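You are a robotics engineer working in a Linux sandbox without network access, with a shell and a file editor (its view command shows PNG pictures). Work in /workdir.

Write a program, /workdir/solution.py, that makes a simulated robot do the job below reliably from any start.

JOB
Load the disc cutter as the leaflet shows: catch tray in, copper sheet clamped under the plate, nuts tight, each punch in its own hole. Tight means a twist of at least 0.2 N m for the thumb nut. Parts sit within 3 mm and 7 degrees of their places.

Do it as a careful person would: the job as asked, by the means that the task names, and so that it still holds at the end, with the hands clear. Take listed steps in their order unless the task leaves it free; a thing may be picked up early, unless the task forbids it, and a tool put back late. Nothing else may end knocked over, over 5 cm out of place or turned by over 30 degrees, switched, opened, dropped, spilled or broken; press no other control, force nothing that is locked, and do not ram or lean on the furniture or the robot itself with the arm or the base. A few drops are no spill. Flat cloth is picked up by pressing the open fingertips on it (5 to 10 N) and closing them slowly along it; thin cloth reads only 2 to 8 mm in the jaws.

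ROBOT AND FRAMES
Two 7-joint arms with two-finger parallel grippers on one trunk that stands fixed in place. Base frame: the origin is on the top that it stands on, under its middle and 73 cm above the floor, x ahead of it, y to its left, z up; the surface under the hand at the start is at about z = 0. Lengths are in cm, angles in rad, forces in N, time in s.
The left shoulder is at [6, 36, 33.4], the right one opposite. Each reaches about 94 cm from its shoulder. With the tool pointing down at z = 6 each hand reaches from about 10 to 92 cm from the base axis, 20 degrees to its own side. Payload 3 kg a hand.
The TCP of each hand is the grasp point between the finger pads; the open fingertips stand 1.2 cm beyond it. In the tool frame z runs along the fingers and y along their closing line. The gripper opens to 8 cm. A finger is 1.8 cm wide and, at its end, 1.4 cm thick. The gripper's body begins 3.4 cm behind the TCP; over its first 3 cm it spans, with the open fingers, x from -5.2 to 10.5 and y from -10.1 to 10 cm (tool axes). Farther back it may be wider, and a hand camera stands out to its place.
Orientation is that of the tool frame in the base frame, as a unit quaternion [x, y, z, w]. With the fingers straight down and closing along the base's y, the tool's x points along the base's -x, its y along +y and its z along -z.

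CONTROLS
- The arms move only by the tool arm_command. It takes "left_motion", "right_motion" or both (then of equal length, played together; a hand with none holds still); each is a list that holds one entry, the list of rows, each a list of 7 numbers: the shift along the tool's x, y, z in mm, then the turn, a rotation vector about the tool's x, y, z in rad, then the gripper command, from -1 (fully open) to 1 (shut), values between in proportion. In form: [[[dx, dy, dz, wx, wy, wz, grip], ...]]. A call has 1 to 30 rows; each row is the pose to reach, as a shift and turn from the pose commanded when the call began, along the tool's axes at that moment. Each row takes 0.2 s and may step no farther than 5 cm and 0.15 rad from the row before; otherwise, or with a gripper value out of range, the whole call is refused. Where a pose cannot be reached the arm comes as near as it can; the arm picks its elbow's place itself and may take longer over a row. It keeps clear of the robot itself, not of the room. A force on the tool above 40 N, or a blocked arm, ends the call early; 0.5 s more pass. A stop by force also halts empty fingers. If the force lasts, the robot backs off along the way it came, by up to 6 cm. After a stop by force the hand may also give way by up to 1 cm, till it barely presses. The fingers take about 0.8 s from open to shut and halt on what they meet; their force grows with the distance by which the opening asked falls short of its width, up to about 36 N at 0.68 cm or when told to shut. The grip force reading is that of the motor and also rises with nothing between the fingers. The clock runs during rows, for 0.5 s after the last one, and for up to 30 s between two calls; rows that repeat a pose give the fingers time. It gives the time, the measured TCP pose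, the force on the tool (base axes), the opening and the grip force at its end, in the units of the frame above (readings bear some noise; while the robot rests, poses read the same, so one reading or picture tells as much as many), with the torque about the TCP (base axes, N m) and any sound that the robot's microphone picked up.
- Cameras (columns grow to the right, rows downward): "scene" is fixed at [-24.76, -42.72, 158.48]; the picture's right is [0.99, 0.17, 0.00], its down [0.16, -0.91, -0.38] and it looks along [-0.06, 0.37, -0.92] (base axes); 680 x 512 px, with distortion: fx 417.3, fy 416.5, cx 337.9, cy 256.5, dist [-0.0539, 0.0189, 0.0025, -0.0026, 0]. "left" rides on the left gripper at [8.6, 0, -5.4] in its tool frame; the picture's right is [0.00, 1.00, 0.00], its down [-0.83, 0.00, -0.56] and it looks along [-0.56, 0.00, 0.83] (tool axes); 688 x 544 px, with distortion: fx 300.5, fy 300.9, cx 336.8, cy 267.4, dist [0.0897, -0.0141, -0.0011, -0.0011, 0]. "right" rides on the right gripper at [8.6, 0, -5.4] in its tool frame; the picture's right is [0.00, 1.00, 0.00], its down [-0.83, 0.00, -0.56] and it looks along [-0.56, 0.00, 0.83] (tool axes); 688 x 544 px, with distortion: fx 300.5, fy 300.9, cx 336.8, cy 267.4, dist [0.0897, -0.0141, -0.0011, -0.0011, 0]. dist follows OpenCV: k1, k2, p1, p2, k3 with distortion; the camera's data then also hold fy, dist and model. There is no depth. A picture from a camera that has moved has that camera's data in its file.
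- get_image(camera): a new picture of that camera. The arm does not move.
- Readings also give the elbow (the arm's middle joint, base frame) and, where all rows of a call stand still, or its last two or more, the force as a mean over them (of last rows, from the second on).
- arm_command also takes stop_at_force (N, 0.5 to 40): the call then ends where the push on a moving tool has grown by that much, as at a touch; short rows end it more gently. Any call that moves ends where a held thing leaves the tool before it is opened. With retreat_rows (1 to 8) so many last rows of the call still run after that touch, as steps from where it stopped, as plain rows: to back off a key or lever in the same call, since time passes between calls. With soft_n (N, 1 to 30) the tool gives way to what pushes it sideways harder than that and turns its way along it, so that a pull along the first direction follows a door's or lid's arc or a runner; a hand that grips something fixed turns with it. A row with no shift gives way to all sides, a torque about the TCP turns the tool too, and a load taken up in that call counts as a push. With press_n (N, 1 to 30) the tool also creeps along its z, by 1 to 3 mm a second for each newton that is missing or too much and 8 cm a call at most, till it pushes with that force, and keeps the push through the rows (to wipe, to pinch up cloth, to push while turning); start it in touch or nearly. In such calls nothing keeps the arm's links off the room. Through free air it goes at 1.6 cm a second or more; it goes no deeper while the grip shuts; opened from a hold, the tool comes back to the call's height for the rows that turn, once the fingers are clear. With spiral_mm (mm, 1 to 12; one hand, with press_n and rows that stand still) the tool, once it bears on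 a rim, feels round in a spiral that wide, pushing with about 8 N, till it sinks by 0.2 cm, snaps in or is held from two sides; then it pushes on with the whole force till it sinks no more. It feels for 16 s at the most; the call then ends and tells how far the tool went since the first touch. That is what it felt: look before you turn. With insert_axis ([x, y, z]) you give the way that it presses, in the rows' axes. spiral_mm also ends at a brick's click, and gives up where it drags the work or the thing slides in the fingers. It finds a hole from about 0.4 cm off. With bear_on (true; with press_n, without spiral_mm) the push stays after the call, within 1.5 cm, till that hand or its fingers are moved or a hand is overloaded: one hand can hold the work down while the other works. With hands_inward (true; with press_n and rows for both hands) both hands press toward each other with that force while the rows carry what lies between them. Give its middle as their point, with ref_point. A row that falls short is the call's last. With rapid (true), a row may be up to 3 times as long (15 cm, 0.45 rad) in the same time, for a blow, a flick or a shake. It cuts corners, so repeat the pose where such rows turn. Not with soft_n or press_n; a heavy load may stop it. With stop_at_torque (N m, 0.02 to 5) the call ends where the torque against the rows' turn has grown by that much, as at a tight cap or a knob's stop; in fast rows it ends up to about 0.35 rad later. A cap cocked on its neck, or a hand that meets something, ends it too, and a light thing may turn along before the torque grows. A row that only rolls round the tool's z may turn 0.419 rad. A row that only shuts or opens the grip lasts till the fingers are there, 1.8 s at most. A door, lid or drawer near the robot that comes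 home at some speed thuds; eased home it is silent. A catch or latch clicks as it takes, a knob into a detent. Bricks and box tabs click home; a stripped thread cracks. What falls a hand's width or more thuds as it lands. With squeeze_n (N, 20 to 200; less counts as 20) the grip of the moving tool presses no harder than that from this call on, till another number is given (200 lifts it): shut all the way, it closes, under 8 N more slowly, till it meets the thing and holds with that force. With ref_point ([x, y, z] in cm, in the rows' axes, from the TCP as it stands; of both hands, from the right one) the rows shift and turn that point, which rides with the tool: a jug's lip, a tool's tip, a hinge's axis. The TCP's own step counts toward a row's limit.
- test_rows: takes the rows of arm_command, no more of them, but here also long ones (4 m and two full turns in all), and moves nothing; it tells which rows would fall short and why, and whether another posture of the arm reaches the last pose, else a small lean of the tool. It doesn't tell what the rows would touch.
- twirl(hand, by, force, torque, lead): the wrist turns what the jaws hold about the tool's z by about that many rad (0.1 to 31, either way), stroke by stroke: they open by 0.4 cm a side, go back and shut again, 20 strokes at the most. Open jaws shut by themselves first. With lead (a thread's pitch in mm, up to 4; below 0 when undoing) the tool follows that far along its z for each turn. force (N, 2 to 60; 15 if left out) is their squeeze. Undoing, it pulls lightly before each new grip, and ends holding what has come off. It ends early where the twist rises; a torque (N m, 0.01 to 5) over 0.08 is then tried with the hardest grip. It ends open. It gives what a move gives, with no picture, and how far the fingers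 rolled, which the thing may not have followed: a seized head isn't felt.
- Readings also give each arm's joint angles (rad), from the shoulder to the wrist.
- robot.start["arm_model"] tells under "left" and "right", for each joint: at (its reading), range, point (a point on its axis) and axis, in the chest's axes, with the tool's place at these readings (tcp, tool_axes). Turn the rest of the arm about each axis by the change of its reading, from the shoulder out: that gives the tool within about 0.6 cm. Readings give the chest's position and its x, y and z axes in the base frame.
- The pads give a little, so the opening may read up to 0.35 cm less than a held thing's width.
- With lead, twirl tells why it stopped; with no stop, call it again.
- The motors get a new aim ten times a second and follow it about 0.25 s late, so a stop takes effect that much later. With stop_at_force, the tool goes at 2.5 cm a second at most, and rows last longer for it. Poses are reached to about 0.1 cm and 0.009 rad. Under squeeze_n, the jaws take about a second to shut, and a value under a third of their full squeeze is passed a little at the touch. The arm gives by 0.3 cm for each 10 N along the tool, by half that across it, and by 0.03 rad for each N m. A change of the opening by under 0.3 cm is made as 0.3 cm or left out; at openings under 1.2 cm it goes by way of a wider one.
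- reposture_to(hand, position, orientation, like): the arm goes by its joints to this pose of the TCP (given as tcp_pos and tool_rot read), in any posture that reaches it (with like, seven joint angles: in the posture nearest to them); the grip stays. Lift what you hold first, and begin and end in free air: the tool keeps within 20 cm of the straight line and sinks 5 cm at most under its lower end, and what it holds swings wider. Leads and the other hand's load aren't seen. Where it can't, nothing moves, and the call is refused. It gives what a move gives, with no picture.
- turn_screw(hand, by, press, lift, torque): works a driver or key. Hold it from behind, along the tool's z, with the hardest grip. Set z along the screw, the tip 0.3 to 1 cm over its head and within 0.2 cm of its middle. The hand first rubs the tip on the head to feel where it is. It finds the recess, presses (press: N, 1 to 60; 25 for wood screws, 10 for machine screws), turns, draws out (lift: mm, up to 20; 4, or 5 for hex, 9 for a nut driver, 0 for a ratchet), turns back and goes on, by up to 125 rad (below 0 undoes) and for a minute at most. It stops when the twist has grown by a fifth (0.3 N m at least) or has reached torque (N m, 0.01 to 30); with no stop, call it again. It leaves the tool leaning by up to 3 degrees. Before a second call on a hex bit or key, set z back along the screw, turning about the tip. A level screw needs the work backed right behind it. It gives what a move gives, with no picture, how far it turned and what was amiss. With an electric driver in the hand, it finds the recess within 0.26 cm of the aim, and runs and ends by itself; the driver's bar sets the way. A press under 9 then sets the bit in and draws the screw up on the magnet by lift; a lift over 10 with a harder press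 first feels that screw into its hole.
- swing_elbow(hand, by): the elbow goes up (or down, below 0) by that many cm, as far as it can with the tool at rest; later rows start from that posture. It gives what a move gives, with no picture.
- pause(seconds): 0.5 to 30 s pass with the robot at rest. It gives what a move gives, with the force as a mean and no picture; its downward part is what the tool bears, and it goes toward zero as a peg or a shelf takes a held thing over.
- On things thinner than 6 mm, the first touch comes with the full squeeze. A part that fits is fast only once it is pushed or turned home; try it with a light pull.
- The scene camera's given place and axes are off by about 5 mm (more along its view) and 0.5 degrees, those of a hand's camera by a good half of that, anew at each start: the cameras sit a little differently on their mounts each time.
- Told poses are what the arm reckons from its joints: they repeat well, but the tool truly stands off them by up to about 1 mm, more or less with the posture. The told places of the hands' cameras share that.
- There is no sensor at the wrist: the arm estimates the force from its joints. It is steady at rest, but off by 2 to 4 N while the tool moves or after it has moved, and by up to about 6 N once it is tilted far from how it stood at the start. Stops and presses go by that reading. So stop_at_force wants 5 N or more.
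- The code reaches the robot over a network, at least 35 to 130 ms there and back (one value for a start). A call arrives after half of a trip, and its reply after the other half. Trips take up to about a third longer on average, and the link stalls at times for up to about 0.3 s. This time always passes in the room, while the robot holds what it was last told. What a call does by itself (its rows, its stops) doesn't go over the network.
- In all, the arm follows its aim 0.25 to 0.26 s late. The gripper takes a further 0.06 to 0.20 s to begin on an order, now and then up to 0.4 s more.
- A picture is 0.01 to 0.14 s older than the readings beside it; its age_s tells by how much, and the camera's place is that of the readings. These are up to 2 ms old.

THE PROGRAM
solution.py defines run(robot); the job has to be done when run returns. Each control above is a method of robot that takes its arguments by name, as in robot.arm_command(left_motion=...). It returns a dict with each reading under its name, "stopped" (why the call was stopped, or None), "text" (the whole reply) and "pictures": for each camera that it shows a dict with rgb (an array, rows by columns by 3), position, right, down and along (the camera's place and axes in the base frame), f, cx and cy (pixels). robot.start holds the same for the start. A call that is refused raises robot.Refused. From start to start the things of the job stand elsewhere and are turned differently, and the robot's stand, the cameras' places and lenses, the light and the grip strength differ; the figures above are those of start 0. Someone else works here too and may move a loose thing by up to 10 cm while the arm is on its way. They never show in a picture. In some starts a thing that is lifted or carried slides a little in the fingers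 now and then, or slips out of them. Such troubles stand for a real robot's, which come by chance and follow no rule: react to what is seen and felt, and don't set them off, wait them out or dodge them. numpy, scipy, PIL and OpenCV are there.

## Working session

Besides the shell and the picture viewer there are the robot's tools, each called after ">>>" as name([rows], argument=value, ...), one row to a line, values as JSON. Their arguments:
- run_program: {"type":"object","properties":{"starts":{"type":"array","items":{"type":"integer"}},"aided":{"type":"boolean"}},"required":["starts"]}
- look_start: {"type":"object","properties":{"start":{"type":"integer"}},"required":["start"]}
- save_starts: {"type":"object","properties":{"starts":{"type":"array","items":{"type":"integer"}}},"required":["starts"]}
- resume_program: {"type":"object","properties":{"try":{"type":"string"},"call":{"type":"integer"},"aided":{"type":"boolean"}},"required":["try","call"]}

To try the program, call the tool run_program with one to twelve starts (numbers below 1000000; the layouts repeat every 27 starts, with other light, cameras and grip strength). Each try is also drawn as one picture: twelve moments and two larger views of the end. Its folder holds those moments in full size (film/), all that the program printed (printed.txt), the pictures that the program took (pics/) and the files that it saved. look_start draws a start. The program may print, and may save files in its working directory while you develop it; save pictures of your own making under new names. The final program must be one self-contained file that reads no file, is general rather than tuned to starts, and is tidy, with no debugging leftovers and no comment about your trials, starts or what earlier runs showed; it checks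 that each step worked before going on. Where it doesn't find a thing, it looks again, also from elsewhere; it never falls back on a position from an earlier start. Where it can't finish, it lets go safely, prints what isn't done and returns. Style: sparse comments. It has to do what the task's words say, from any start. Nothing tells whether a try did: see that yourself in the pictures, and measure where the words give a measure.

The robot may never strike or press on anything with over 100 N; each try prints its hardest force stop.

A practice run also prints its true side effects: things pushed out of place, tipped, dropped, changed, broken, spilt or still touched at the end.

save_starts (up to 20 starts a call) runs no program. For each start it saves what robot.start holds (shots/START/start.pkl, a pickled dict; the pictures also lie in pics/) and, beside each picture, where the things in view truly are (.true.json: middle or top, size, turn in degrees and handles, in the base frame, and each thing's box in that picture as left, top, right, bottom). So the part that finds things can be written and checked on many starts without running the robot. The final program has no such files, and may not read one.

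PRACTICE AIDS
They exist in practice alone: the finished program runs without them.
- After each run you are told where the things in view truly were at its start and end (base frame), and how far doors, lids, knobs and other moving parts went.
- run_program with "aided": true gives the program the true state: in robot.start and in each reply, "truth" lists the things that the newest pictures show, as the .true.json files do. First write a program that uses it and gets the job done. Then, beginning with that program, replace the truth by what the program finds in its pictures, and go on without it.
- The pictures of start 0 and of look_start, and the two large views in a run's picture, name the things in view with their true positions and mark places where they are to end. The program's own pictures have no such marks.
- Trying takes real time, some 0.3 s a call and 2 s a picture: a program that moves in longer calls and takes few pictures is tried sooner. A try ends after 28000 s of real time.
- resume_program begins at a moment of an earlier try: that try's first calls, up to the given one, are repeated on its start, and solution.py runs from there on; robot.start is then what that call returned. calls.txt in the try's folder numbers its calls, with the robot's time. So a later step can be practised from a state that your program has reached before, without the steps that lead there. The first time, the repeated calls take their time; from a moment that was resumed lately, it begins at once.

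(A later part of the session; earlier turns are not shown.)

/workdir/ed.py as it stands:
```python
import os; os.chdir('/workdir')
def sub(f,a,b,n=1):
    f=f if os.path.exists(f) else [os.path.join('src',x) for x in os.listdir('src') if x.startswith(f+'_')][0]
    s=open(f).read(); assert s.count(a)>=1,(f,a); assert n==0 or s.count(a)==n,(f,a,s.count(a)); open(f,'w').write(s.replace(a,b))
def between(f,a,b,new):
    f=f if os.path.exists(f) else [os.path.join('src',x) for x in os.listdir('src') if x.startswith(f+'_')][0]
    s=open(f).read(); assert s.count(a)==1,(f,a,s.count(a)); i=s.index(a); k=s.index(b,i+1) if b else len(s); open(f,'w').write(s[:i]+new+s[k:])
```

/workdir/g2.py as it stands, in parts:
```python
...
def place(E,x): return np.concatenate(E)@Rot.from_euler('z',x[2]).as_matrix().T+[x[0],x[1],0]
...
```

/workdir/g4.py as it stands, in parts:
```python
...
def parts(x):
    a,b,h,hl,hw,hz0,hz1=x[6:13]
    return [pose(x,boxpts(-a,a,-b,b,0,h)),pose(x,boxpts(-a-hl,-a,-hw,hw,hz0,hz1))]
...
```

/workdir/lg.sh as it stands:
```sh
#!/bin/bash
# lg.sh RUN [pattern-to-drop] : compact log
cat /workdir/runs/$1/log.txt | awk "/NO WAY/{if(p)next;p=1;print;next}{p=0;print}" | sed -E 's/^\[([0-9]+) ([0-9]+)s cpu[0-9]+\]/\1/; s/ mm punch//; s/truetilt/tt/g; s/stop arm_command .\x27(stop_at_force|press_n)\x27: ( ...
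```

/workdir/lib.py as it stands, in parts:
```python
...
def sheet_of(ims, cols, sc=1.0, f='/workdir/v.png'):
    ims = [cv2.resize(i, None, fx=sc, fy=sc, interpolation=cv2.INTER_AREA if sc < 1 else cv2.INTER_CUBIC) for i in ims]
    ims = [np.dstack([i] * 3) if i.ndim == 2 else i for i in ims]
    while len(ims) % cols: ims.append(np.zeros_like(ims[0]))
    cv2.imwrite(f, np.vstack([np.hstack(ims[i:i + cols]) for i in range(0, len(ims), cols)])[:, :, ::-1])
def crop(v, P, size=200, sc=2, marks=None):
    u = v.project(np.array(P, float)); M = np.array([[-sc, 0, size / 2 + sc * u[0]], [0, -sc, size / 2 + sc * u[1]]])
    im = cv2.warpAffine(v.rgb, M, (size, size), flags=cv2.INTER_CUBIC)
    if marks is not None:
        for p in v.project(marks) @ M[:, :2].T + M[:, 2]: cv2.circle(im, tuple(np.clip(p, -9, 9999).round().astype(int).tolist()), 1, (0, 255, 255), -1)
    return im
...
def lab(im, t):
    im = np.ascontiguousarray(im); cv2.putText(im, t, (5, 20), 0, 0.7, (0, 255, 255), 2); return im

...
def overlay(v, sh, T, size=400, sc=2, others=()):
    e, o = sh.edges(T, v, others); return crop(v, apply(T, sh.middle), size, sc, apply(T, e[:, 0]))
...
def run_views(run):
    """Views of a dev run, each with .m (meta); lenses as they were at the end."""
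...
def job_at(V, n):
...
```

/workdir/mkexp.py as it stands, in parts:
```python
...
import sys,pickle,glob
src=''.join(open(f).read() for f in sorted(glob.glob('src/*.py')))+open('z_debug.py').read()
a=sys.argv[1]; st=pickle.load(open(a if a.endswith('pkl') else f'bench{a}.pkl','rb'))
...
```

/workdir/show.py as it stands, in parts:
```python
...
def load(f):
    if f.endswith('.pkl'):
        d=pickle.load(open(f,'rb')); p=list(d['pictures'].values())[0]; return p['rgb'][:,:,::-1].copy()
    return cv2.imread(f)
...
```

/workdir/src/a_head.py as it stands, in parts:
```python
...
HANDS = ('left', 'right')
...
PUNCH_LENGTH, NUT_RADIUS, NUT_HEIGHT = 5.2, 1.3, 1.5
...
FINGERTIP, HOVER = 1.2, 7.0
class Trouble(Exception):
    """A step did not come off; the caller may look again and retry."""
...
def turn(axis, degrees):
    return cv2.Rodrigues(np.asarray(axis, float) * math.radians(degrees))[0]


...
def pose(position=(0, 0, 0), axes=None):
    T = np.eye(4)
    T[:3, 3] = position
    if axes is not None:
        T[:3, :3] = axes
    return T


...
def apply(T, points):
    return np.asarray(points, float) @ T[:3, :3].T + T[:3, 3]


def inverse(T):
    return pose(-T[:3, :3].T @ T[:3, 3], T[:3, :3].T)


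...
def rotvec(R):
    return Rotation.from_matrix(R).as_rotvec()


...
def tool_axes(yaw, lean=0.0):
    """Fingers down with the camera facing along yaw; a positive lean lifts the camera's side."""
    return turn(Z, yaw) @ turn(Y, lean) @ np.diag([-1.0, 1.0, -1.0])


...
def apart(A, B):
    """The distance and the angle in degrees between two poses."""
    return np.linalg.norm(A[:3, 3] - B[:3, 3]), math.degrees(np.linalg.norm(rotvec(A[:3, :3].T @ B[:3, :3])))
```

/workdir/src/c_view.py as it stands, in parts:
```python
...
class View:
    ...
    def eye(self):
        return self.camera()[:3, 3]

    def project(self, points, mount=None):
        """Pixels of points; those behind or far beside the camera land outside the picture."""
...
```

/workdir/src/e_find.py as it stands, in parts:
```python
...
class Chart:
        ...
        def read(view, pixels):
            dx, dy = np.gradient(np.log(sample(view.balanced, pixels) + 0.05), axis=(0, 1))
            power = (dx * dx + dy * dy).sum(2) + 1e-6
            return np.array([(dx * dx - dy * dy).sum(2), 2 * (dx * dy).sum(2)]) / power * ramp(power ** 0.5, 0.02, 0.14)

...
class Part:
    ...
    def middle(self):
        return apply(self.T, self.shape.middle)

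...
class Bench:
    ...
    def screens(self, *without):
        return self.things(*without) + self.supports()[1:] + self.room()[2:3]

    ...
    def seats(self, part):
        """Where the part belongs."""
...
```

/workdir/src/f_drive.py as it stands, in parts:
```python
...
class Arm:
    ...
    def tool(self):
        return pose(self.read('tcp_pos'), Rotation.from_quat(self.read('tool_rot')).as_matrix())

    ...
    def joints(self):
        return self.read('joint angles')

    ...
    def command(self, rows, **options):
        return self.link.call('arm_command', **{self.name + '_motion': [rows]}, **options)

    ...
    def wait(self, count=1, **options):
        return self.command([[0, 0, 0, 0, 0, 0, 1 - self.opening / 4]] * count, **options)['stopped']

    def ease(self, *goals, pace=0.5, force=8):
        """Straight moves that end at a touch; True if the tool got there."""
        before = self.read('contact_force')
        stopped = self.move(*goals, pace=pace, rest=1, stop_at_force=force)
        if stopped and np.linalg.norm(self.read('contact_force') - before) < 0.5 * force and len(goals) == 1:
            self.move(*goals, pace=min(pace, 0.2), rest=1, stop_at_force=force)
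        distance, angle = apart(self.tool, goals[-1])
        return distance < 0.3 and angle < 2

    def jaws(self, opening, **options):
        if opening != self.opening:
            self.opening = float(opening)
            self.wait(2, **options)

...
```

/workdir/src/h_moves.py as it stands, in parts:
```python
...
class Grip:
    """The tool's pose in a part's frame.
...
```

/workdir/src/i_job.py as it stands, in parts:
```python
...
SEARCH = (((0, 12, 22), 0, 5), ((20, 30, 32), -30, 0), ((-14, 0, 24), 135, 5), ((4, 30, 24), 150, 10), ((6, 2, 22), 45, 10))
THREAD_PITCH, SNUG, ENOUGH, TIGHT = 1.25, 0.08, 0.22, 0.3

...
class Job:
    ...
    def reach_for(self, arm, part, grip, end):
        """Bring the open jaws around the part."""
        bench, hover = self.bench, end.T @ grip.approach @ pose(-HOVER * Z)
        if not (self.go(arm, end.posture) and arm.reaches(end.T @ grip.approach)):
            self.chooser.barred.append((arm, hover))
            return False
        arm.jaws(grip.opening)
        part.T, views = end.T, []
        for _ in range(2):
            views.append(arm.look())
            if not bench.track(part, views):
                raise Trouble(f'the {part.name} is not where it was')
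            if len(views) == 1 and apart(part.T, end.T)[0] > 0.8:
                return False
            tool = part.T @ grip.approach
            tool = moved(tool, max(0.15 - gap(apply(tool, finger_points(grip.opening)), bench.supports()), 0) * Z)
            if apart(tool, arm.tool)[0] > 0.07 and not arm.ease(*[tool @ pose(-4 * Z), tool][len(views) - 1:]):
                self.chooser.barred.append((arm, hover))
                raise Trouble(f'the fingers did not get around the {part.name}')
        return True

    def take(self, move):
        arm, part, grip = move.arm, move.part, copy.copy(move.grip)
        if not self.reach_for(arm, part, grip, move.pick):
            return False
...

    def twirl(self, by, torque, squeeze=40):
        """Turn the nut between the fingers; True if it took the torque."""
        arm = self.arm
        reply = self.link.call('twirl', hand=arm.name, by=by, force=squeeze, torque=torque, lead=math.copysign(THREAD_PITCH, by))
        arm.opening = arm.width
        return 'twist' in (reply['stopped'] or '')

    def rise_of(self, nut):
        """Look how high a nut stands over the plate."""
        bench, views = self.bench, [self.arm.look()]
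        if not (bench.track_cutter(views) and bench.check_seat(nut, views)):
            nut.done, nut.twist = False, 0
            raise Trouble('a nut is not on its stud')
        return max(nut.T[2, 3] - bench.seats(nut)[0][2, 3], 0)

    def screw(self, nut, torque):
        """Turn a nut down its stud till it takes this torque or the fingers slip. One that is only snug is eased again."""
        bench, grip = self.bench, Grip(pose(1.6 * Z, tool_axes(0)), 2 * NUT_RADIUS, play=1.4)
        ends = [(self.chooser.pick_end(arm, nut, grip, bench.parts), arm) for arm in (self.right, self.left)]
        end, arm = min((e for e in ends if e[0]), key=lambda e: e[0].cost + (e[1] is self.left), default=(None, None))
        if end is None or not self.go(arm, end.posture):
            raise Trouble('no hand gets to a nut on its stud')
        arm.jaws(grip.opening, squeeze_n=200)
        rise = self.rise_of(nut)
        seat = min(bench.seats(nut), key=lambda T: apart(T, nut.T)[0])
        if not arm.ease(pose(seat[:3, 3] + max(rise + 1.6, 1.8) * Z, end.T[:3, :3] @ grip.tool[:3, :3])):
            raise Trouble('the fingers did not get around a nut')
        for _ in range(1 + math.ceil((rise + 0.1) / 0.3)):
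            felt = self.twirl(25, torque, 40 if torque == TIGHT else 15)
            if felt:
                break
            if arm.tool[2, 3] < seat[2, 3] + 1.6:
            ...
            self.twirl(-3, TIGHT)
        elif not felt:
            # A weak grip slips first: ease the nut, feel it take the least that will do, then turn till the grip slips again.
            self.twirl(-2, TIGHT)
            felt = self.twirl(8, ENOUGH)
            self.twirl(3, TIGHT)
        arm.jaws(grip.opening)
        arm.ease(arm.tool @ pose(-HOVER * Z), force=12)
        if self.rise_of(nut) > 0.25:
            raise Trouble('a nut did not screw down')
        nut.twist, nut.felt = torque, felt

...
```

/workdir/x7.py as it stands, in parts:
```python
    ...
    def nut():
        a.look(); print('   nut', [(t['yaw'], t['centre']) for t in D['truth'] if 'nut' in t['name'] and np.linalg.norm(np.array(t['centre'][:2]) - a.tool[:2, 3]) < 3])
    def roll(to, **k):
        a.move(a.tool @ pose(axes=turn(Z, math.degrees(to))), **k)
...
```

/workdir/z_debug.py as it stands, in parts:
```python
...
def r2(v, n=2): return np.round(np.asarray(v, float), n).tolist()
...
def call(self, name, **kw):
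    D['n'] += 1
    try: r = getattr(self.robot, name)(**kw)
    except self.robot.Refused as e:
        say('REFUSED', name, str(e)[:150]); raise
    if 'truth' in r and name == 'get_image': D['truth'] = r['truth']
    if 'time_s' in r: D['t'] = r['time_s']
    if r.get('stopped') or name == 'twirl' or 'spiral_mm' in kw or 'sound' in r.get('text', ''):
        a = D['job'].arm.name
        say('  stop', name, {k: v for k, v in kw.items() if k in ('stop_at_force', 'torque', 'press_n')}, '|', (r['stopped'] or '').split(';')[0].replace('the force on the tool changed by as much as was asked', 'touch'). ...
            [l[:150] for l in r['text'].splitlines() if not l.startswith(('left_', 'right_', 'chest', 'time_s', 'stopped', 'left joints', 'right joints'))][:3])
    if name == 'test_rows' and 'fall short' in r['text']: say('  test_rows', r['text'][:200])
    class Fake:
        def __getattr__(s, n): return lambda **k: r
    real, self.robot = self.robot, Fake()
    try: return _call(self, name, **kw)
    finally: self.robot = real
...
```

```bash
cd /workdir && cat > /tmp/e.py <<'EOF'
from ed import *
sub('i', "THREAD_PITCH, SNUG, ENOUGH, TIGHT = 1.25, 0.08, 0.22, 0.3", "THREAD_PITCH, STROKE = 0.125, 2.4\nSNUG, ENOUGH, TIGHT = 0.08, 0.22, 0.3")
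between('i', "    def twirl(self, by, torque", "    def rise_of", '''    def wind_up(self, by, height):
        """Roll the open hand back, so that a stroke stays in the middle of the wrist's range and the elbow keeps its place."""
        arm = self.arm
        back, sink = arm.chain.middle[6] - by / 2 - arm.joints[6], arm.tool[2, 3] - height
        arm.roll([(sink * share, back * share, arm.opening) for share in np.linspace(0, 1, 12)])

    def spin(self, way):
        """Run the nut between the open fingers so far down its free thread."""
        arm, angle = self.arm, math.tau * way / THREAD_PITCH
        count = math.ceil(angle / STROKE)
        by, sink, shares = angle / count, way / count, [*np.linspace(0, 1, 7), 1]
        self.wind_up(by, arm.tool[2, 3])
        for _ in range(count):
            arm.roll([(sink * share, by * share, 0) for share in shares]
                     + [(sink, by * share, arm.opening) for share in shares[::-1]], squeeze_n=20)

    def twirl(self, by, torque, height):
        """One stroke on the nut between the open fingers; True if it took the torque."""
        self.wind_up(by, height)
        reply = self.link.call('twirl', hand=self.arm.name, by=by, torque=torque, force=15 if torque == SNUG else 40,
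                               lead=math.copysign(10 * THREAD_PITCH, by))
        return 'twist' in (reply['stopped'] or '')

''')
between('i', "        arm.jaws(grip.opening, squeeze_n=200)\n", "        if self.rise_of(nut) > 0.25", '''        arm.jaws(grip.opening)
        way = max(self.rise_of(nut) - 0.1, 0.01)
        seat = min(bench.seats(nut), key=lambda T: apart(T, nut.T)[0]) @ grip.tool
        if not arm.ease(pose(seat[:3, 3] + way * Z, end.T[:3, :3] @ grip.tool[:3, :3])):
            raise Trouble('the fingers did not get around a nut')
        self.spin(way)
        arm.wait(squeeze_n=200)
        twirl = functools.partial(self.twirl, height=seat[2, 3])
        felt = any(twirl(STROKE, torque) for _ in range(6))
        if torque < TIGHT:
            twirl(-3, TIGHT)
        elif not felt:
            # A weak grip slips first: ease the nut, feel it take the least that will do, then turn till the grip slips again.
            twirl(-1.2, TIGHT)
            felt = any(twirl(STROKE, ENOUGH) for _ in range(4))
            twirl(STROKE, TIGHT)
        arm.ease(arm.tool @ pose(-HOVER * Z), force=12)
''')
sub('i', "Grip(pose(1.6 * Z, tool_axes(0)), 2 * NUT_RADIUS, play=1.4)", "Grip(pose(1.7 * Z, tool_axes(0)), 2 * NUT_RADIUS, play=1.2)")
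sub('f', '''    def ease(self,''', '''    def roll(self, steps, **options):
        """Steps on the tool's own axis, each as its shift, its angle and the opening."""
        rows = [[0, 0, float(10 * shift), 0, 0, float(angle), 1 - opening / 4] for shift, angle, opening in steps]
        if self.command(rows, **options)['stopped']:
            raise Trouble(f'the {self.name} hand was stopped as it turned')

    def ease(self,''')
sub('z_debug.py', "'f', r[a + '_finger_force'],", "'q', r2(np.array(r[a + '_joint angles'])[[0, 6]], 1),")
sub('z_debug.py', "('left_', 'right_', 'chest',", "('left_', 'right_', 'chest', 'head',")
EOF
PYTHONPATH=. python3 /tmp/e.py; W=200 ./lg.sh 030_start110 | sed -n '/MOVE 10/,$p' | head -n 60
```

```text
364 MOVE 10 right final cost 0.0+0.1+0.7 pick yaw 106 lean 0  place yaw 90 lean -0 grip [0.0,0.0,4.3]
370   track 10 at[7.0,-23.9,3.5] tilt 0 s0.53 ERR[-2.92,-43.79,-0.1] tt 0
373   track 10 at[7.0,-23.8,3.5] tilt 0 s0.33 ERR[-2.9,-43.77,-0.08] tt 0
378   sight 14 at[7.1,-23.8,10.5] tilt 0 s0.59 ERR[-0.06,0.13,-0.11] tt 0 change [0.01,-0.04,0.0] 0.4 w 1.39 | cutter 
382   sight 14 at[-0.1,2.1,15.0] tilt 0 s0.59 ERR[-0.01,0.17,-0.04] tt 1 change [0.0,-0.01,0.01] 0.2 w 1.39 | cutter [0.09,0.04,-0.05] tt 0 dyaw -0.2
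385   sight 14 at[-0.0,2.0,9.7] tilt 1 s0.59 ERR[0.03,0.12,-0.04] tt 0 change [0.03,0.0,0.0] 0.7 w 1.39 | cutter [0.09,0.01,0.02] tt 0 dyaw -0.1
387   stop 7 | row 20 (right hand): touch | tcp [-0.1,2.04,9.53] F [0.0,0.2,3.3] w 1.39 f 34.0
388   stop 7 | row 4 (right hand): touch | tcp [-0.1,2.02,9.54] F [-0.1,0.0,3.6] w 1.39 f 34.3
388   lower True short [-0.01,0.04,-0.11] F [-0.1,0.0,3.6]
395   seat True 14 at[-0.1,2.0,7.9] tilt 0 s0.76 ERR[0.08,0.01,-0.02] tt 0 rel [-0.01,2.11,5.21]
395   -> not done 10 at[9.8,20.1,3.6] tilt 0 s0.33 ERR[-0.1,0.2,-0.0] tt 0
395 MOVE 10 left final cost 0.0+0.1+0.8 pick yaw -30 lean -0  place yaw -90 lean 0 grip [0.0,0.0,4.3]
401   track 10 at[10.1,20.0,3.6] tilt 0 s0.85 ERR[0.12,0.07,-0.03] tt 0
404   track 10 at[10.1,20.0,3.5] tilt 0 s0.91 ERR[0.16,0.04,-0.05] tt 0
409   sight 10 at[10.5,19.8,10.3] tilt 4 s0.91 ERR[0.56,-0.15,-0.34] tt 0 change [-0.44,0.1,0.35] 4.4 w 0.98 | cutter 
412   sight 10 at[0.2,6.3,14.6] tilt 7 s0.91 ERR[0.26,1.13,-0.59] tt 4 change [-0.48,-0.11,0.27] 6.5 w 0.98 | cutter [0.1,0.09,-0.05] tt 0 dyaw -0.4
416   sight 10 at[0.1,5.9,14.8] tilt 2 s0.91 ERR[-1.07,-0.21,-0.5] tt 11 change [0.08,-0.01,0.02] 1.4 w 0.98 | cutter [0.13,0.13,-0.03] tt 0 dyaw -0.2
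419   sight 10 at[-0.0,6.0,9.8] tilt 1 s0.91 ERR[-1.05,-0.24,-0.49] tt 12 change [0.04,0.0,0.01] 0.6 w 0.98 | cutter [0.14,0.11,-0.06] tt 0 dyaw -0.3
421   stop 7 | row 12 (left hand): touch | tcp [1.32,6.25,10.74] F [-0.5,0.5,-1.8] w 0.98 f 34.5
422   stop 7 | row 4 (left hand): touch | tcp [1.32,6.25,10.74] F [-0.5,2.3,-1.0] w 0.98 f 34.1
423   stop 10 | row 4 (left hand): touch | tcp [1.33,6.25,10.74] F [-0.6,0.8,-0.8] w 0.98 f 34.2
424   stop 10 | row 4 (left hand): touch | tcp [1.34,6.25,10.74] F [-0.9,1.8,-1.6] w 0.98 f 34.1
425   stop 14 | row 5 (left hand): touch | tcp [1.36,6.25,10.73] F [0.1,0.7,-0.7] w 0.98 f 34.2
426   stop 14 | row 5 (left hand): touch | tcp [1.27,6.23,10.74] F [-1.6,1.1,-1.1] w 0.98 f 34.0
426   lower False short [-0.01,-0.02,0.79] F [-1.6,1.1,-1.1]
430   sight 10 at[0.1,5.9,14.9] tilt 1 s0.91 ERR[-1.08,-0.29,-0.52] tt 11 change [-0.05,0.01,-0.03] -0.9 w 0.98 | cutter [0.11,0.12,-0.03] tt 0 dyaw -0.3
433   sight 10 at[0.1,5.9,9.8] tilt 1 s0.91 ERR[-1.08,-0.29,-0.44] tt 12 change [0.04,-0.01,0.02] 0.5 w 0.98 | cutter [0.13,0.12,-0.04] tt 0 dyaw -0.4
435   stop 7 | row 12 (left hand): touch | tcp [1.23,6.31,10.72] F [-1.6,1.4,-1.5] w 0.98 f 33.7
436   stop 7 | row 3 (left hand): touch | tcp [1.24,6.31,10.72] F [-0.2,1.4,-1.5] w 0.98 f 34.0
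437   stop 10 | row 4 (left hand): touch | tcp [1.24,6.31,10.72] F [-1.1,0.4,-0.6] w 0.98 f 33.7
438   stop 10 | row 4 (left hand): touch | tcp [1.25,6.31,10.72] F [-2.5,1.9,4.1] w 0.98 f 33.3
439   stop 14 | row 5 (left hand): touch | tcp [1.27,6.31,10.71] F [-1.1,0.8,-1.4] w 0.98 f 34.6
440   stop 14 | row 5 (left hand): touch | tcp [1.28,6.3,10.71] F [-0.4,1.0,-1.5] w 0.98 f 34.0
440   lower False short [0.01,0.04,0.74] F [-0.4,1.0,-1.5]
444   sight 10 at[0.1,5.9,14.9] tilt 1 s0.91 ERR[-1.08,-0.21,-0.44] tt 12 change [-0.03,-0.01,-0.03] -0.6 w 0.98 | cutter [0.05,0.14,-0.03] tt 0 dyaw -0.3
447   sight 10 at[0.0,6.0,9.8] tilt 0 s0.91 ERR[-1.03,-0.26,-0.5] tt 12 change [0.02,0.02,0.01] 0.2 w 0.98 | cutter [0.06,0.12,-0.03] tt 0 dyaw -0.4
449   stop 7 | row 12 (left hand): touch | tcp [1.37,6.29,10.71] F [-0.4,0.6,0.2] w 0.98 f 34.6
450   stop 7 | row 4 (left hand): touch | tcp [1.37,6.29,10.72] F [-0.2,1.3,-0.2] w 0.98 f 34.2
451   stop 10 | row 4 (left hand): touch | tcp [1.32,6.33,10.71] F [-0.4,1.6,-1.0] w 0.98 f 33.7
452   stop 10 | row 4 (left hand): touch | tcp [1.33,6.34,10.71] F [-0.3,1.1,-1.2] w 0.98 f 34.1
453   stop 14 | row 5 (left hand): touch | tcp [1.35,6.34,10.71] F [-0.9,1.0,-0.9] w 0.98 f 34.2
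454   stop 14 | row 5 (left hand): touch | tcp [1.33,6.36,10.7] F [0.1,0.5,-1.4] w 0.98 f 34.0
454   lower False short [0.04,0.1,0.73] F [0.1,0.5,-1.4]
455 TROUBLE the 10 could not be set down where it should go
458   sight 10 at[0.1,5.9,16.9] tilt 1 s0.91 ERR[-1.09,-0.19,-0.46] tt 12 change [-0.03,0.01,-0.0] -0.6 w 0.98 | cutter 
461   sight 10 at[-12.5,-9.0,9.7] tilt 1 s0.91 ERR[-0.97,0.62,-0.5] tt 13 change [-0.03,-0.07,0.0] -0.5 w 0.98 | cutter 
464   sight 10 at[-12.5,-9.0,3.9] tilt 0 s0.91 ERR[-0.88,0.58,-0.49] tt 12 change [-0.01,-0.01,0.0] -0.3 w 0.98 | cutter 
466   stop 7 | row 17 (left hand): touch | tcp [-11.37,-9.66,4.3] F [-0.7,0.8,-1.2] w 0.98 f 34.2
467   stop 7 | row 4 (left hand): touch | tcp [-11.36,-9.66,4.3] F [-1.5,1.6,-1.3] w 0.98 f 33.8
467   lower False short [0.05,0.03,-0.44] F [-1.5,1.6,-1.3]
471   sight 10 at[-12.5,-8.9,9.7] tilt 1 s0.91 ERR[-0.97,0.69,-0.43] tt 13 change [-0.0,0.01,-0.0] -0.2 w 0.98 | cutter 
474   sight 10 at[-12.5,-9.0,4.0] tilt 0 s0.91 ERR[-0.94,0.65,-0.43] tt 12 change [0.0,0.01,0.0] -0.1 w 0.98 | cutter 
476   stop 7 | row 17 (left hand): touch | tcp [-11.42,-9.64,4.31] F [-1.0,1.4,-0.3] w 0.98 f 34.5
477   stop 7 | row 4 (left hand): touch | tcp [-11.42,-9.64,4.31] F [-2.2,1.2,-0.3] w 0.98 f 34.1
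477   lower False short [-0.01,0.04,-0.44] F [-2.2,1.2,-0.3]
481   sight 10 at[-12.5,-8.9,9.7] tilt 1 s0.91 ERR[-0.96,0.66,-0.43] tt 13 change [-0.01,-0.0,-0.02] -0.3 w 0.98 | cutter 
484   sight 10 at[-12.5,-9.0,3.9] tilt 0 s0.91 ERR[-0.96,0.67,-0.46] tt 12 change [0.02,-0.01,0.01] 0.2 w 0.98 | cutter 
486   stop 7 | row 17 (left hand): touch | tcp [-11.41,-9.63,4.3] F [0.6,1.1,-0.5] w 0.98 f 33.9
487   stop 7 | row 4 (left hand): touch | tcp [-11.41,-9.62,4.3] F [-0.1,1.0,0.3] w 0.98 f 33.7
487   lower False short [0.01,0.06,-0.44] F [-0.1,1.0,0.3]
```

```bash
cd /workdir && cat src/d_fit.py src/c_view.py
```

```text
# ---------------------------------------------------------------- fitting shapes to pictures

LEVEL = (1.0, 1.0, 0.01, 0.03, 0.03, 3)
LOOSE = (1.0, 1.0, 0.5, 8, 8, 6)
HOMING = (9, 6, 4, 3, 2)


def strokes(corners, step=0.3):
    """Samples along a closed line, each as a point and a second one just beyond it."""
    closed = np.concatenate([corners, corners[:1]])
    run = np.r_[0, np.cumsum(np.linalg.norm(np.diff(closed, axis=0), axis=1))]
    at = np.linspace(0, run[-1], max(14, round(run[-1] / step)), endpoint=False)[:, None] + [0.05, 0.06]
    return np.stack([np.interp(at, run, coordinate) for coordinate in closed.T], -1)


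def circle(radius, z, y=0.0):
    angles = np.linspace(0, 2 * np.pi, 32, endpoint=False)
    return np.c_[radius * np.cos(angles), y + radius * np.sin(angles), np.full(32, z)]


def rectangle(x0, x1, y0, y1, z):
    return np.array([(x0, y0, z), (x1, y0, z), (x1, y1, z), (x0, y1, z)], float)


class Shape:
    """A thing's solids, the convex bodies whose outline shows in its tint, and the edges marked on it."""

    def __init__(self, blocks, bodies=(), marks=(), tint=None, step=0.3):
        self.blocks, self.tint = blocks, tint
        self.bodies = [np.concatenate(body) for body in bodies]
        self.marks = np.concatenate([strokes(mark, step) for mark in marks] + [np.zeros((0, 2, 3))])
        self.points = np.concatenate([block.surface() for block in blocks])
        self.middle = (self.points.min(0) + self.points.max(0)) / 2

    def solids(self, T):
        return [block.placed(T) for block in self.blocks]

    def outline(self, T, view):
        camera = inverse(view.camera()) @ T

        def flat(points):
            local = apply(camera, points)
            return (view.focal * local[:, :2] / np.maximum(local[:, 2:], 0.5)).astype(np.float32)

        rims = [body[cv2.convexHull(flat(body), returnPoints=False)[:, 0]] for body in self.bodies]
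        found = [np.zeros((0, 2, 3))]
        for rim in rims:
            edges = strokes(rim, 0.25)
            for other in (flat(other) for other in rims if other is not rim):
                edges = edges[[cv2.pointPolygonTest(other, p, True) < -1 for p in flat(edges[:, 0]).tolist()]]
            found.append(edges)
        return np.concatenate(found)

    def edges(self, T, view, others=()):
        """The samples of its edges that the view shows, in its own frame, and which lie on the outline."""
        outline = self.outline(T, view)
        edges = np.concatenate([outline, self.marks])
        outer = np.arange(len(edges)) < len(outline)
        points = apply(T, edges[:, 0])
        seen = view.shows(view.project(points))
        raised = points + 0.1 * np.sign(edges[:, 0, 2:] - 0.5) * T[:3, 2]
        seen[~outer] &= ~hidden(raised[~outer], view.eye, self.solids(T))
        seen &= ~hidden(points, view.eye, others)
        return edges[seen], outer[seen]


def nearest_edges(view, edges, outer, tint, reach):
    """For each sample: the best edge within reach across it, the normal, its offset in pixels and its weight."""
    pixels = view.project(edges)
    along = unit(pixels[:, 1] - pixels[:, 0])
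    normal = along[:, ::-1] * [1, -1]
    step = 0.5 if reach < 9 else 1.0
    offsets = np.arange(-reach - 2, reach + 2.01, step)
    line = pixels[:, :1] + offsets[:, None] * normal[:, None]
    profile = sum(sample(view.balanced, line + k * along[:, None]) for k in (-1, 0, 1)) / 3
    change = np.linalg.norm(np.gradient(profile, step, axis=1), axis=2) / np.sqrt(profile.mean(2) + 0.05)
    fitting = view.shows(line).astype(float)
    if tint:
        inside = sample(view.tint(tint), line - 2.5 * normal[:, None])
        outside = sample(view.tint(tint), line + 2.5 * normal[:, None])
        fitting *= np.where(outer[:, None], 0.3 + 0.7 * ramp(inside - outside, -0.1, 0.4), 1)
    peak = (change >= np.roll(change, 1, 1)) & (change >= np.roll(change, -1, 1)) & (np.abs(offsets) <= reach)
    merit = peak * fitting * np.sqrt(change) * (1 - 0.5 * (offsets / reach) ** 2)
    best = np.clip(merit.argmax(1), 1, len(offsets) - 2)
    rows = np.arange(len(best))
    a, b, c = (change[rows, best + k] for k in (-1, 0, 1))
    offset = offsets[best] + step * np.clip(0.5 * (a - c) / np.minimum(a - 2 * b + c, -1e-6), -0.5, 0.5)
    weight = (peak * fitting)[rows, best] * ramp(b, 2 * view.noise, 5 * view.noise + 0.01)
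    return pixels[:, 0] + offset[:, None] * normal, normal, offset, weight


def agreement(shape, T, views, others=()):
    """The share of the shape's visible edges that the pictures bear out, and how many samples are visible."""
    total, count = 0.0, 0
    for view in views:
        edges, outer = shape.edges(T, view, others)
        if len(edges) > 3:
            _, _, offset, weight = nearest_edges(view, apply(T, edges), outer, shape.tint, 2)
            total, count = total + (weight * np.exp(-(offset / 1.3) ** 2)).sum(), count + len(edges)
    return total / max(count, 1), count


def fit(shape, T, views, spread, reaches=(6, 3, 2), others=(), frame=None, lens=None):
    """The pose near T whose edges match the views.

    spread gives the likely shift (cm) and turn (degrees) along the frame's axes, by default upright ones at the
    shape's middle. With a lens, the mount of its camera is corrected as well.
    """
    frame = pose(apply(T, shape.middle)) if frame is None else frame
    sigma = np.r_[spread[:3], np.radians(spread[3:]), [0.3] * 3 + [0.006] * 3 if lens else []]
    x = np.r_[np.zeros(6), lens.mount if lens else []]
    local = inverse(frame) @ T

    def posed(x):
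        return frame @ twisted(x) @ local

    for reach in reaches:
        found = []
        for view in views:
            edges, outer = shape.edges(posed(x), view, others)
            if len(edges) > 3:
                nearness = np.clip(28 / np.linalg.norm(view.eye - frame[:3, 3]), 1, 1 + max(reach - 2, 0) / 4)
                found.append((view, edges[:, 0],
                              *nearest_edges(view, apply(posed(x), edges), outer, shape.tint, round(reach * nearness))))
        if not found:
            break

        def misses(x):
            at, mount = posed(x), x[6:] if lens else None
            return np.concatenate([((view.project(apply(at, points), mount) - pixels) * normal).sum(1)
                                   for view, points, pixels, normal, _, _ in found])

        trust, miss = np.concatenate([f[-1] for f in found]), misses(x)
        slope = np.stack([(misses(x + 1e-3 * step) - miss) / 1e-3 for step in np.diag(sigma)], 1)
        change = np.zeros(len(x))
        for scale in np.linspace(reach, max(0.5, reach / 4), 6):
            weight = trust / (1 + ((miss + slope @ change) / scale) ** 2) / (4 * scale ** 2)
            change = -np.linalg.solve(slope.T * weight @ slope + np.eye(len(x)), slope.T * weight @ miss + x / sigma)
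        x = x + change * sigma
        if lens:
            lens.mount = x[6:]
    return posed(x)


def fit_in_jaws(shape, T, view, others):
    """The agreement and pose of a thing that was held at T: it is still there, has sunk, or has slid some other way."""
    frame = view.tool @ pose(axes=swing_onto(Z, -view.tool[2, :3] * [1, 0, 1]))
    trials = [(0, pose(), (0.06, 0.03, 0.04, 0.3, 1.5, 0.3), (4, 3, 2))]
    trials += [(0.1, pose(z * Z), (0.08, 0.03, 0.8, 0.3, 1.5, 0.3), HOMING) for z in (0, 0.7, 1.5)]
    trials += [(0.25, pose(x * X, turn(Y, tilt)), (0.8, 0.04, 0.8, 0.5, 15, 0.5), HOMING)
               for x, tilt in ((0, 0), (0.7, 0), (-0.7, 0), (0, 15), (0, -15))]
    fits = [fit(shape, frame @ slide @ inverse(frame) @ T, [view], spread, reaches, others, frame) for _, slide, spread, reaches in trials]
    share, count = np.array([agreement(shape, T, [view], others) for T in fits]).T
    scores = share * np.minimum(count / max(0.8 * count[0], 20), 1)
    best = np.argmax(scores - [trial[0] for trial in trials])
    return scores[best], fits[best]


def hole_marks(z):
    return [circle(size / 2 + 0.015, z, y) for size, y in HOLE_Y.items()]


def cuboid(x0, x1, y0, y1, z0, z1, bevel=0.0):
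    layers = [(z0, 1, 1), (z1, 1, 1), (z0 + bevel, 1, 0), (z0 + bevel, 0, 1), (z1 - bevel, 1, 0), (z1 - bevel, 0, 1)]
    return [rectangle(x0 + a * bevel, x1 - a * bevel, y0 + b * bevel, y1 - b * bevel, z)
            for z, a, b in layers[:6 if bevel else 2]]


def punch_shape(size):
    r = size / 2
    body = [circle(r - 0.01, 0), circle(r - 0.01, PUNCH_LENGTH - 0.35), circle(r - 0.15, PUNCH_LENGTH)]
    return Shape([rod(pose(), r, 0, PUNCH_LENGTH)], [body], tint='black')


CUTTER = Shape(
    [block(-2.2, 2.2, -10, 10, 3.2, DIE_TOP), block(3.4, 4, -7, 7, BOARD_TOP, 3.2),
     block(-4, 4, 7, 10.4, BOARD_TOP, 3.2), block(-4, 4, -10.4, -7, BOARD_TOP, 3.2),
     rod(pose(STUD_Y * Y), 0.4, DIE_TOP, STUD_TOP), rod(pose(-STUD_Y * Y), 0.4, DIE_TOP, STUD_TOP)],
    [[circle(0.4, DIE_TOP, y), circle(0.4, STUD_TOP - 0.08, y), circle(0.32, STUD_TOP, y)] for y in (STUD_Y, -STUD_Y)],
    [rectangle(-2.2, 2.2, -10, 10, DIE_TOP), *hole_marks(DIE_TOP)])
BOARD = Shape([block(-10, 14, -28, 28, 0, BOARD_TOP)], [[rectangle(-10, 14, -28, 28, BOARD_TOP)]], tint='green')
RACKS = [block(8.2, 11.85, 13.2, 26.9, 0, 2.3), block(8.2, 11.85, -26.9, -13.2, 0, 2.3)]
BATTEN_TOP = (10.5, 0, 1.7)
BATTENS = [block(7.9, 13.1, y - 0.4, y + 0.4, 0, 1.7) for y in (-6.9, 6.9)]
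BATTENS += [block(-6.2, -3.0, y - 0.4, y + 0.4, 0, 2.1) for y in (15, 25)]
CARD = pose((0, 0, 0.5), turn(Y, 30))
LEAFLET = Shape([Solid(CARD, (0, -21, 0), (14, 21, 30))], step=0.6,
                marks=[apply(CARD, rectangle(0, 30, -21, 21, 0)[:, ::-1])])
TRAY = Shape([block(-3.3, 3.3, -6.6, 6.6, 0, 1.6), block(-6, -3.3, -0.8, 0.8, 0, 1.8)],
             [cuboid(-3.3, 3.3, -6.6, 6.6, 0, 1.6, 0.12), cuboid(-6, -3, -0.8, 0.8, 0, 1.8, 0.12)], tint='red')
SHEET = Shape([block(-2.7, 2.7, -7.5, 7.5, 0, 0.1)], [cuboid(-2.7, 2.7, -7.5, 7.5, 0, 0.1)], tint='copper')
PLATE = Shape([block(-2.1, 2.1, -10, 10, 0, 1.2)], [cuboid(-2.1, 2.1, -10, 10, 0, 1.2)],
              [rectangle(-2.1, 2.1, -10, 10, 1.2), *hole_marks(1.1), circle(0.42, 1.1, STUD_Y), circle(0.42, 1.1, -STUD_Y)])
NUT = Shape([rod(pose(), 1.3, 0.4, 1.5), rod(pose(), 0.73, 0, 0.4)],
            [[circle(1.22, 0.42), circle(1.3, 0.5), circle(1.3, 1.44), circle(1.24, 1.5)], [circle(0.73, 0), circle(0.73, 0.5)]],
            [circle(0.43, 1.5), circle(0.43, 0), circle(0.73, 0)], 'brass', 0.2)
PUNCHES = {size: punch_shape(size) for size in HOLE_Y}

# ---------------------------------------------------------------- pictures

class Lens:
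    """What is learnt about a hand camera: the correction to its mount, and how the bare bench looks in it."""

    def __init__(self):
        self.mount, self.white = np.zeros(6), None


class View:
    """One picture of a hand camera."""

    def __init__(self, picture, lens, tool, width):
        axes = np.array([picture['right'], picture['down'], picture['along']], float).T
        self.told = pose(picture['position'], Rotation.from_matrix(axes).as_matrix())
        self.lens, self.tool, self.width, self.tints = lens, tool, width, {}
        self.focal = np.array([picture['f'], picture.get('fy', picture['f'])], float)
        self.centre = np.array([picture['cx'], picture['cy']], float)
        self.dist = np.array(picture.get('dist', np.zeros(5)), float)
        self.rgb = np.asarray(picture['rgb'], np.uint8)
        self.free = np.zeros(self.rgb.shape[:2], np.uint8)
        self.free[4:int(self.centre[1] + 0.78 * self.focal[1]), 4:-4] = 1
        for side in (1, -1):
            finger = (FINGER + Y * width / 2) * [1, side, 1]
            for part in (finger[:, 2] >= -0.7, finger[:, 2] <= -0.7):
                hull = cv2.convexHull(self.project(apply(tool, finger[part])).round().astype(np.int32))
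                cv2.fillConvexPoly(self.free, hull, 0)
                cv2.polylines(self.free, [hull], True, 0, 8 if lens.mount.any() else 20)
        smooth = cv2.GaussianBlur(self.rgb.astype(np.float32), (0, 0), 0.7)
        if lens.white is None:
            bench = self.project(np.stack(np.meshgrid(np.arange(8, 45), np.arange(-45, 45), 0), -1).reshape(-1, 3))
            colours = sample(smooth, bench[self.shows(bench)])
            lens.white = np.median(colours[colours.sum(1) > np.percentile(colours.sum(1), 55)], 0)
        self.balanced = (smooth + 4) / (lens.white + 4)
        patch = cv2.blur(self.balanced[10:300], (1, 3))
        self.noise = np.median(np.linalg.norm(np.gradient(patch, axis=1), axis=2) / np.sqrt(patch.mean(2) + 0.05))

    def shows(self, pixels):
        return sample(self.free, pixels, cv2.INTER_NEAREST) > 0

    def tint(self, name):
        """How much each pixel looks like the named material, from 0 to 1."""
        if name not in self.tints:
            tone = np.log(cv2.GaussianBlur(self.balanced, (0, 0), 0.7))
            light, red, blue = tone.sum(2) / 3, tone[..., 0] - tone[..., 1], tone[..., 2] - tone[..., 1]
            if name == 'green':
                value = ramp(red, -0.1, -0.2) * ramp(blue, 0.15, 0.05)
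            elif name == 'blue':
                value = ramp(red, -0.08, -0.16) * ramp(blue, 0.12, 0.22)
            elif name == 'red':
                value = ramp(red + blue, 0.25, 0.5) * ramp(red, 0.25, 0.4)
            elif name == 'copper':
                glare = np.maximum(ramp(light, 0.22, 0.36), ramp(light, -0.3, -0.15) * ramp(red - blue + light / 2, 0.16, 0.26))
                value = np.maximum(ramp(red, 0.2, 0.33) * ramp(red + blue, 0.4, 0.25), glare)
            elif name == 'brass':
                value = ramp(blue, -0.16, -0.32) * ramp(red, 0.36, 0.26)
            else:
                size = int(np.clip(3.2 * self.focal[0] / (self.eye[2] - 3), 25, 110))
                around = cv2.morphologyEx(tone[..., 1], cv2.MORPH_CLOSE, np.ones((size, size), np.uint8))
                on_board = ramp(cv2.blur(self.tint('green'), (size, size)), 0.2, 0.4)
                on_board *= ramp(np.abs(red + 0.02), 0.22, 0.12) * ramp(np.abs(blue - 0.05), 0.24, 0.14)
                grey = np.maximum(ramp(np.abs(red - 0.08), 0.32, 0.22), ramp(light, -1.25, -1.55) * ramp(red, 0.3, 0.2))
                sunk = ramp(around - tone[..., 1], 0.3, 0.7) * grey * ramp(blue, 0.3, 0.2)
                value = np.maximum(on_board, sunk) * ramp(light, -0.3, -0.65)
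            self.tints[name] = value.astype(np.float32)
        return self.tints[name]

    def camera(self, mount=None):
        mount = self.lens.mount if mount is None else mount
        return self.told @ twisted(mount)

    @property
    def eye(self):
        return self.camera()[:3, 3]

    def project(self, points, mount=None):
        """Pixels of points; those behind or far beside the camera land outside the picture."""
        camera = self.camera(mount)
        x, y, z = np.tensordot(camera[:3, :3].T, points - camera[:3, 3], (1, -1))
        depth = np.maximum(z, np.sqrt(x * x + y * y) / 2 + 1e-6)
        x, y = x / depth, y / depth
        k1, k2, p1, p2, k3 = self.dist
        r = x * x + y * y
        scale = 1 + r * (k1 + r * (k2 + r * k3))
        return np.stack([(x * scale + 2 * p1 * x * y + p2 * (r + 2 * x * x)) * self.focal[0] + self.centre[0],
                         (y * scale + p1 * (r + 2 * y * y) + 2 * p2 * x * y) * self.focal[1] + self.centre[1]], -1)


def sample(image, pixels, mode=cv2.INTER_LINEAR):
    """Values of an image at an array of pixels; zero outside."""
    flat = np.asarray(pixels, np.float32).reshape(-1, 2)
    padded = np.zeros((len(flat) // 128 + 1, 128, 2), np.float32)
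    padded.reshape(-1, 2)[:len(flat)] = flat
    values = cv2.remap(image, padded, None, mode).reshape((-1,) + image.shape[2:])
    return values[:len(flat)].reshape(np.shape(pixels)[:-1] + image.shape[2:])
```

```bash
cd /workdir && cat > t.py <<'EOF'
exec(open('/workdir/lib.py').read())
V = run_views('030_start110'); ims = []
for n in (409, 412, 416, 419):
    v = V[n]; j = job_at(V, n); p = j.bench.parts[v.m['held']]
    T = v.tool @ inverse(v.m['grip'])
    ims += [lab(crop(v, apply(T, p.shape.middle), 300, 2.2), str(n)), overlay(v, p.shape, T, 300, 2.2, j.bench.screens(p))]
sheet_of(ims[::2] + ims[1::2], 4)
EOF
python3 t.py
```

```text
(no output)
```

View /workdir/v.png

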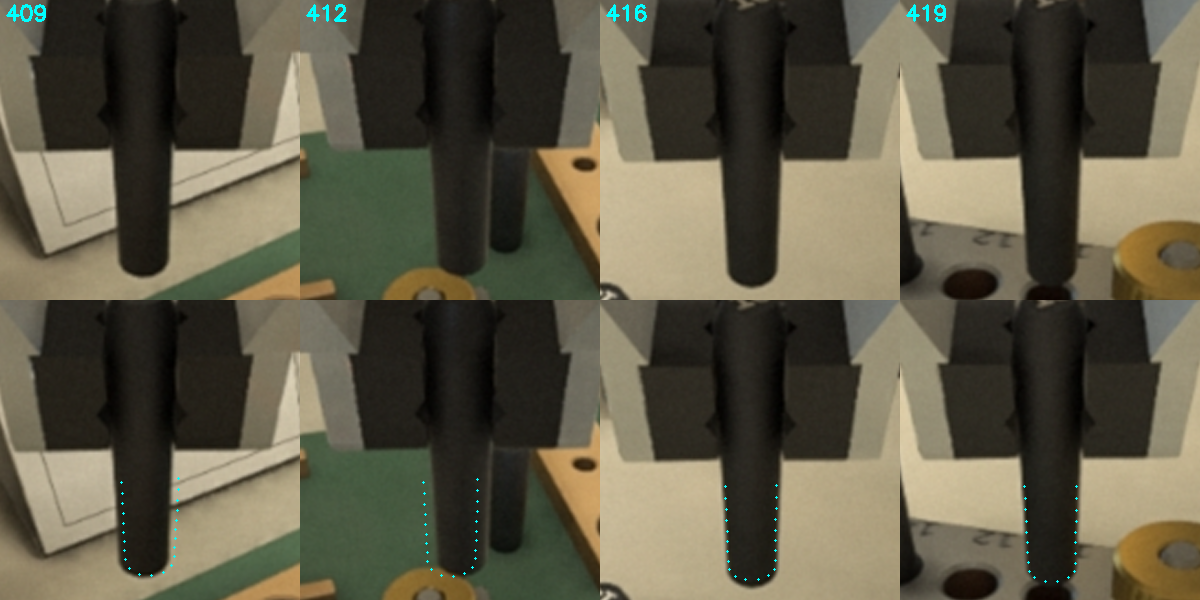

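```bash
cd /workdir && cat > t.py <<'EOF'
exec(open('/workdir/lib.py').read())
V = run_views('030_start110')
print({h: l.mount.round(3) for h, l in V.lenses.items()})
for n in (378, 382, 385, 409, 412, 416, 419, 430):
    v = V[n]; j = job_at(V, n); p = j.bench.parts[v.m['held']]
    T = v.tool @ inverse(v.m['grip'])
    u = v.project(apply(v.tool, [(0, 0, 2.6)]))[0]
    row = v.rgb[int(u[1]), int(u[0]) - 30:int(u[0]) + 31].mean(1)
    g = np.gradient(row); 
    print(n, v.m['hand'], u.round(1), 'edges', int(u[0]) - 30 + g.argmin(), int(u[0]) - 30 + g.argmax(), 'cam in tool', (inverse(v.tool) @ v.told)[:3, 3].round(2), 'tip in tool', (inverse(v.m['grip']))[:3, 3].round(2), np.degrees(rotvec((inverse(v.m['grip']))[:3, :3] @ turn(Y, 180))).round(1))
EOF
python3 t.py
```

```text
{'left': array([-0.02 , -0.049, -0.209, -0.001,  0.004,  0.003]), 'right': array([-0.199,  0.291,  0.03 , -0.006, -0.003,  0.002])}
378 right [344.9 327. ] edges 325 362 cam in tool [ 8.58 -0.06 -5.35] tip in tool [-0.03 -0.    4.28] [ 0.   0.3 -0. ]
382 right [344.5 327.1] edges 320 322 cam in tool [ 8.57 -0.04 -5.36] tip in tool [ 0.   -0.05  4.28] [ 0.2  0.8 -0. ]
385 right [344.3 327.6] edges 368 372 cam in tool [ 8.6  -0.03 -5.35] tip in tool [ 0.01 -0.06  4.29] [ 0.2  0.9 -0. ]
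409 left [333.6 333.2] edges 324 349 cam in tool [ 8.53  0.12 -5.49] tip in tool [0.01 0.   4.25] [-0.   0.2  0. ]
412 left [338.9 332. ] edges 308 349 cam in tool [ 8.53 -0.1  -5.53] tip in tool [-0.24  0.12  4.58] [-0.5  4.6 -0.1]
416 left [337.6 334.7] edges 324 349 cam in tool [ 8.72 -0.07 -5.58] tip in tool [-0.43 -0.02  4.81] [ 0.2 11.1  0.1]
419 left [337.5 335.6] edges 324 350 cam in tool [ 8.74 -0.05 -5.53] tip in tool [-0.28 -0.03  4.82] [ 0.2 12.5  0.1]
430 left [337.1 334.5] edges 324 349 cam in tool [ 8.68 -0.03 -5.56] tip in tool [-0.22 -0.03  4.82] [ 0.2 13.   0.1]
```

```bash
cd /workdir && cat runs/030_start110/pics/$(ls runs/030_start110/pics | grep json | sed -n 30p) | head -c 700; echo; cat > t.py <<'EOF'
exec(open('/workdir/lib.py').read())
import json
for run in ('030_start110', '030_start111', '030_start109', '025_start0'):
  P = pickle.load(open(f'runs/{run}/views.pkl', 'rb'))['views']
  files = sorted((f for f in glob.glob(f'runs/{run}/pics/*.png') if not f.split('/')[-1].startswith('000')), key=lambda f: int(f.split('/')[-1].split('_')[0]))[-len(P):]
  for h in HANDS:
    rel = []; R = []; rot = []
    for m, f in zip(P, files):
        if m['hand'] == h:
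            p = json.load(open(f[:-4] + '.json')); rel.append(np.array(p['position']) - m['tool'][:3, 3]); R.append(m['tool'][:3, :3])
            rot.append(m['tool'][:3, :3].T @ Rotation.from_matrix(np.array([p['right'], p['down'], p['along']]).T).as_matrix())
    rel, R = np.array(rel), np.array(R)
    loc = np.einsum('nji,nj->ni', R, rel)
    A = np.concatenate([R, np.tile(np.eye(3), (len(R), 1, 1))], 2).reshape(-1, 6); x = np.linalg.lstsq(A, rel.ravel(), rcond=None)[0]
    mean = Rotation.from_matrix(rot).mean()
    print(run, h, len(R), 'mean', loc.mean(0).round(2), 'std', loc.std(0).round(3), 'fit', x.round(2), 'res', (A @ x - rel.ravel()).reshape(-1, 3).std(0).round(3), 'rot std', (mean.inv() * Rotation.from_matrix(rot)).as_rotvec().std(0).round(4))
EOF
python3 t.py
```

```text
{"position": [26.46, -14.92, 14.77], "right": [0.8395, -0.5434, 0.0012], "down": [-0.4504, -0.6946, 0.561], "along": [-0.3039, -0.4715, -0.8279], "f": 300.5, "cx": 336.8, "cy": 267.4, "fy": 300.9, "dist": [0.0897, -0.0141, -0.0011, -0.0011, 0], "model": "radial", "age_s": 0.032}
030_start110 left 111 mean [ 8.64  0.03 -5.52] std [0.086 0.08  0.019] fit [ 8.62  0.   -5.4   0.11  0.06  0.12] res [0.015 0.016 0.016] rot std [0.0008 0.0008 0.0008]
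030_start110 right 101 mean [ 8.6  -0.01 -5.35] std [0.033 0.049 0.017] fit [ 8.63 -0.   -5.43  0.02  0.06 -0.08] res [0.015 0.015 0.017] rot std [0.0007 0.0007 0.0007]
030_start111 left 43 mean [ 8.63  0.03 -5.5 ] std [0.074 0.069 0.021] fit [ 8.62  0.   -5.41 -0.02  0.1   0.09] res [0.017 0.017 0.018] rot std [0.0016 0.0017 0.001 ]
030_start111 right 57 mean [ 8.6   0.02 -5.36] std [0.033 0.024 0.016] fit [ 8.61 -0.   -5.39 -0.04  0.02 -0.03] res [0.015 0.017 0.016] rot std [0.0014 0.0009 0.001 ]
030_start109 left 131 mean [ 8.63 -0.03 -5.51] std [0.099 0.083 0.024] fit [ 8.62 -0.   -5.42 -0.12 -0.05  0.1 ] res [0.015 0.016 0.016] rot std [0.001  0.0009 0.0008]
030_start109 right 163 mean [ 8.63  0.01 -5.35] std [0.038 0.044 0.018] fit [ 8.62  0.   -5.41 -0.03 -0.05 -0.06] res [0.018 0.016 0.018] rot std [0.0011 0.0009 0.0009]
025_start0 left 44 mean [ 8.61  0.05 -5.51] std [0.08  0.077 0.016] fit [ 8.62 -0.   -5.4   0.12  0.03  0.11] res [0.018 0.018 0.014] rot std [0.0009 0.0009 0.0008]
025_start0 right 63 mean [ 8.59 -0.02 -5.36] std [0.027 0.038 0.019] fit [ 8.62 -0.   -5.4   0.04  0.04 -0.05] res [0.017 0.015 0.018] rot std [0.0008 0.001  0.0007]
```

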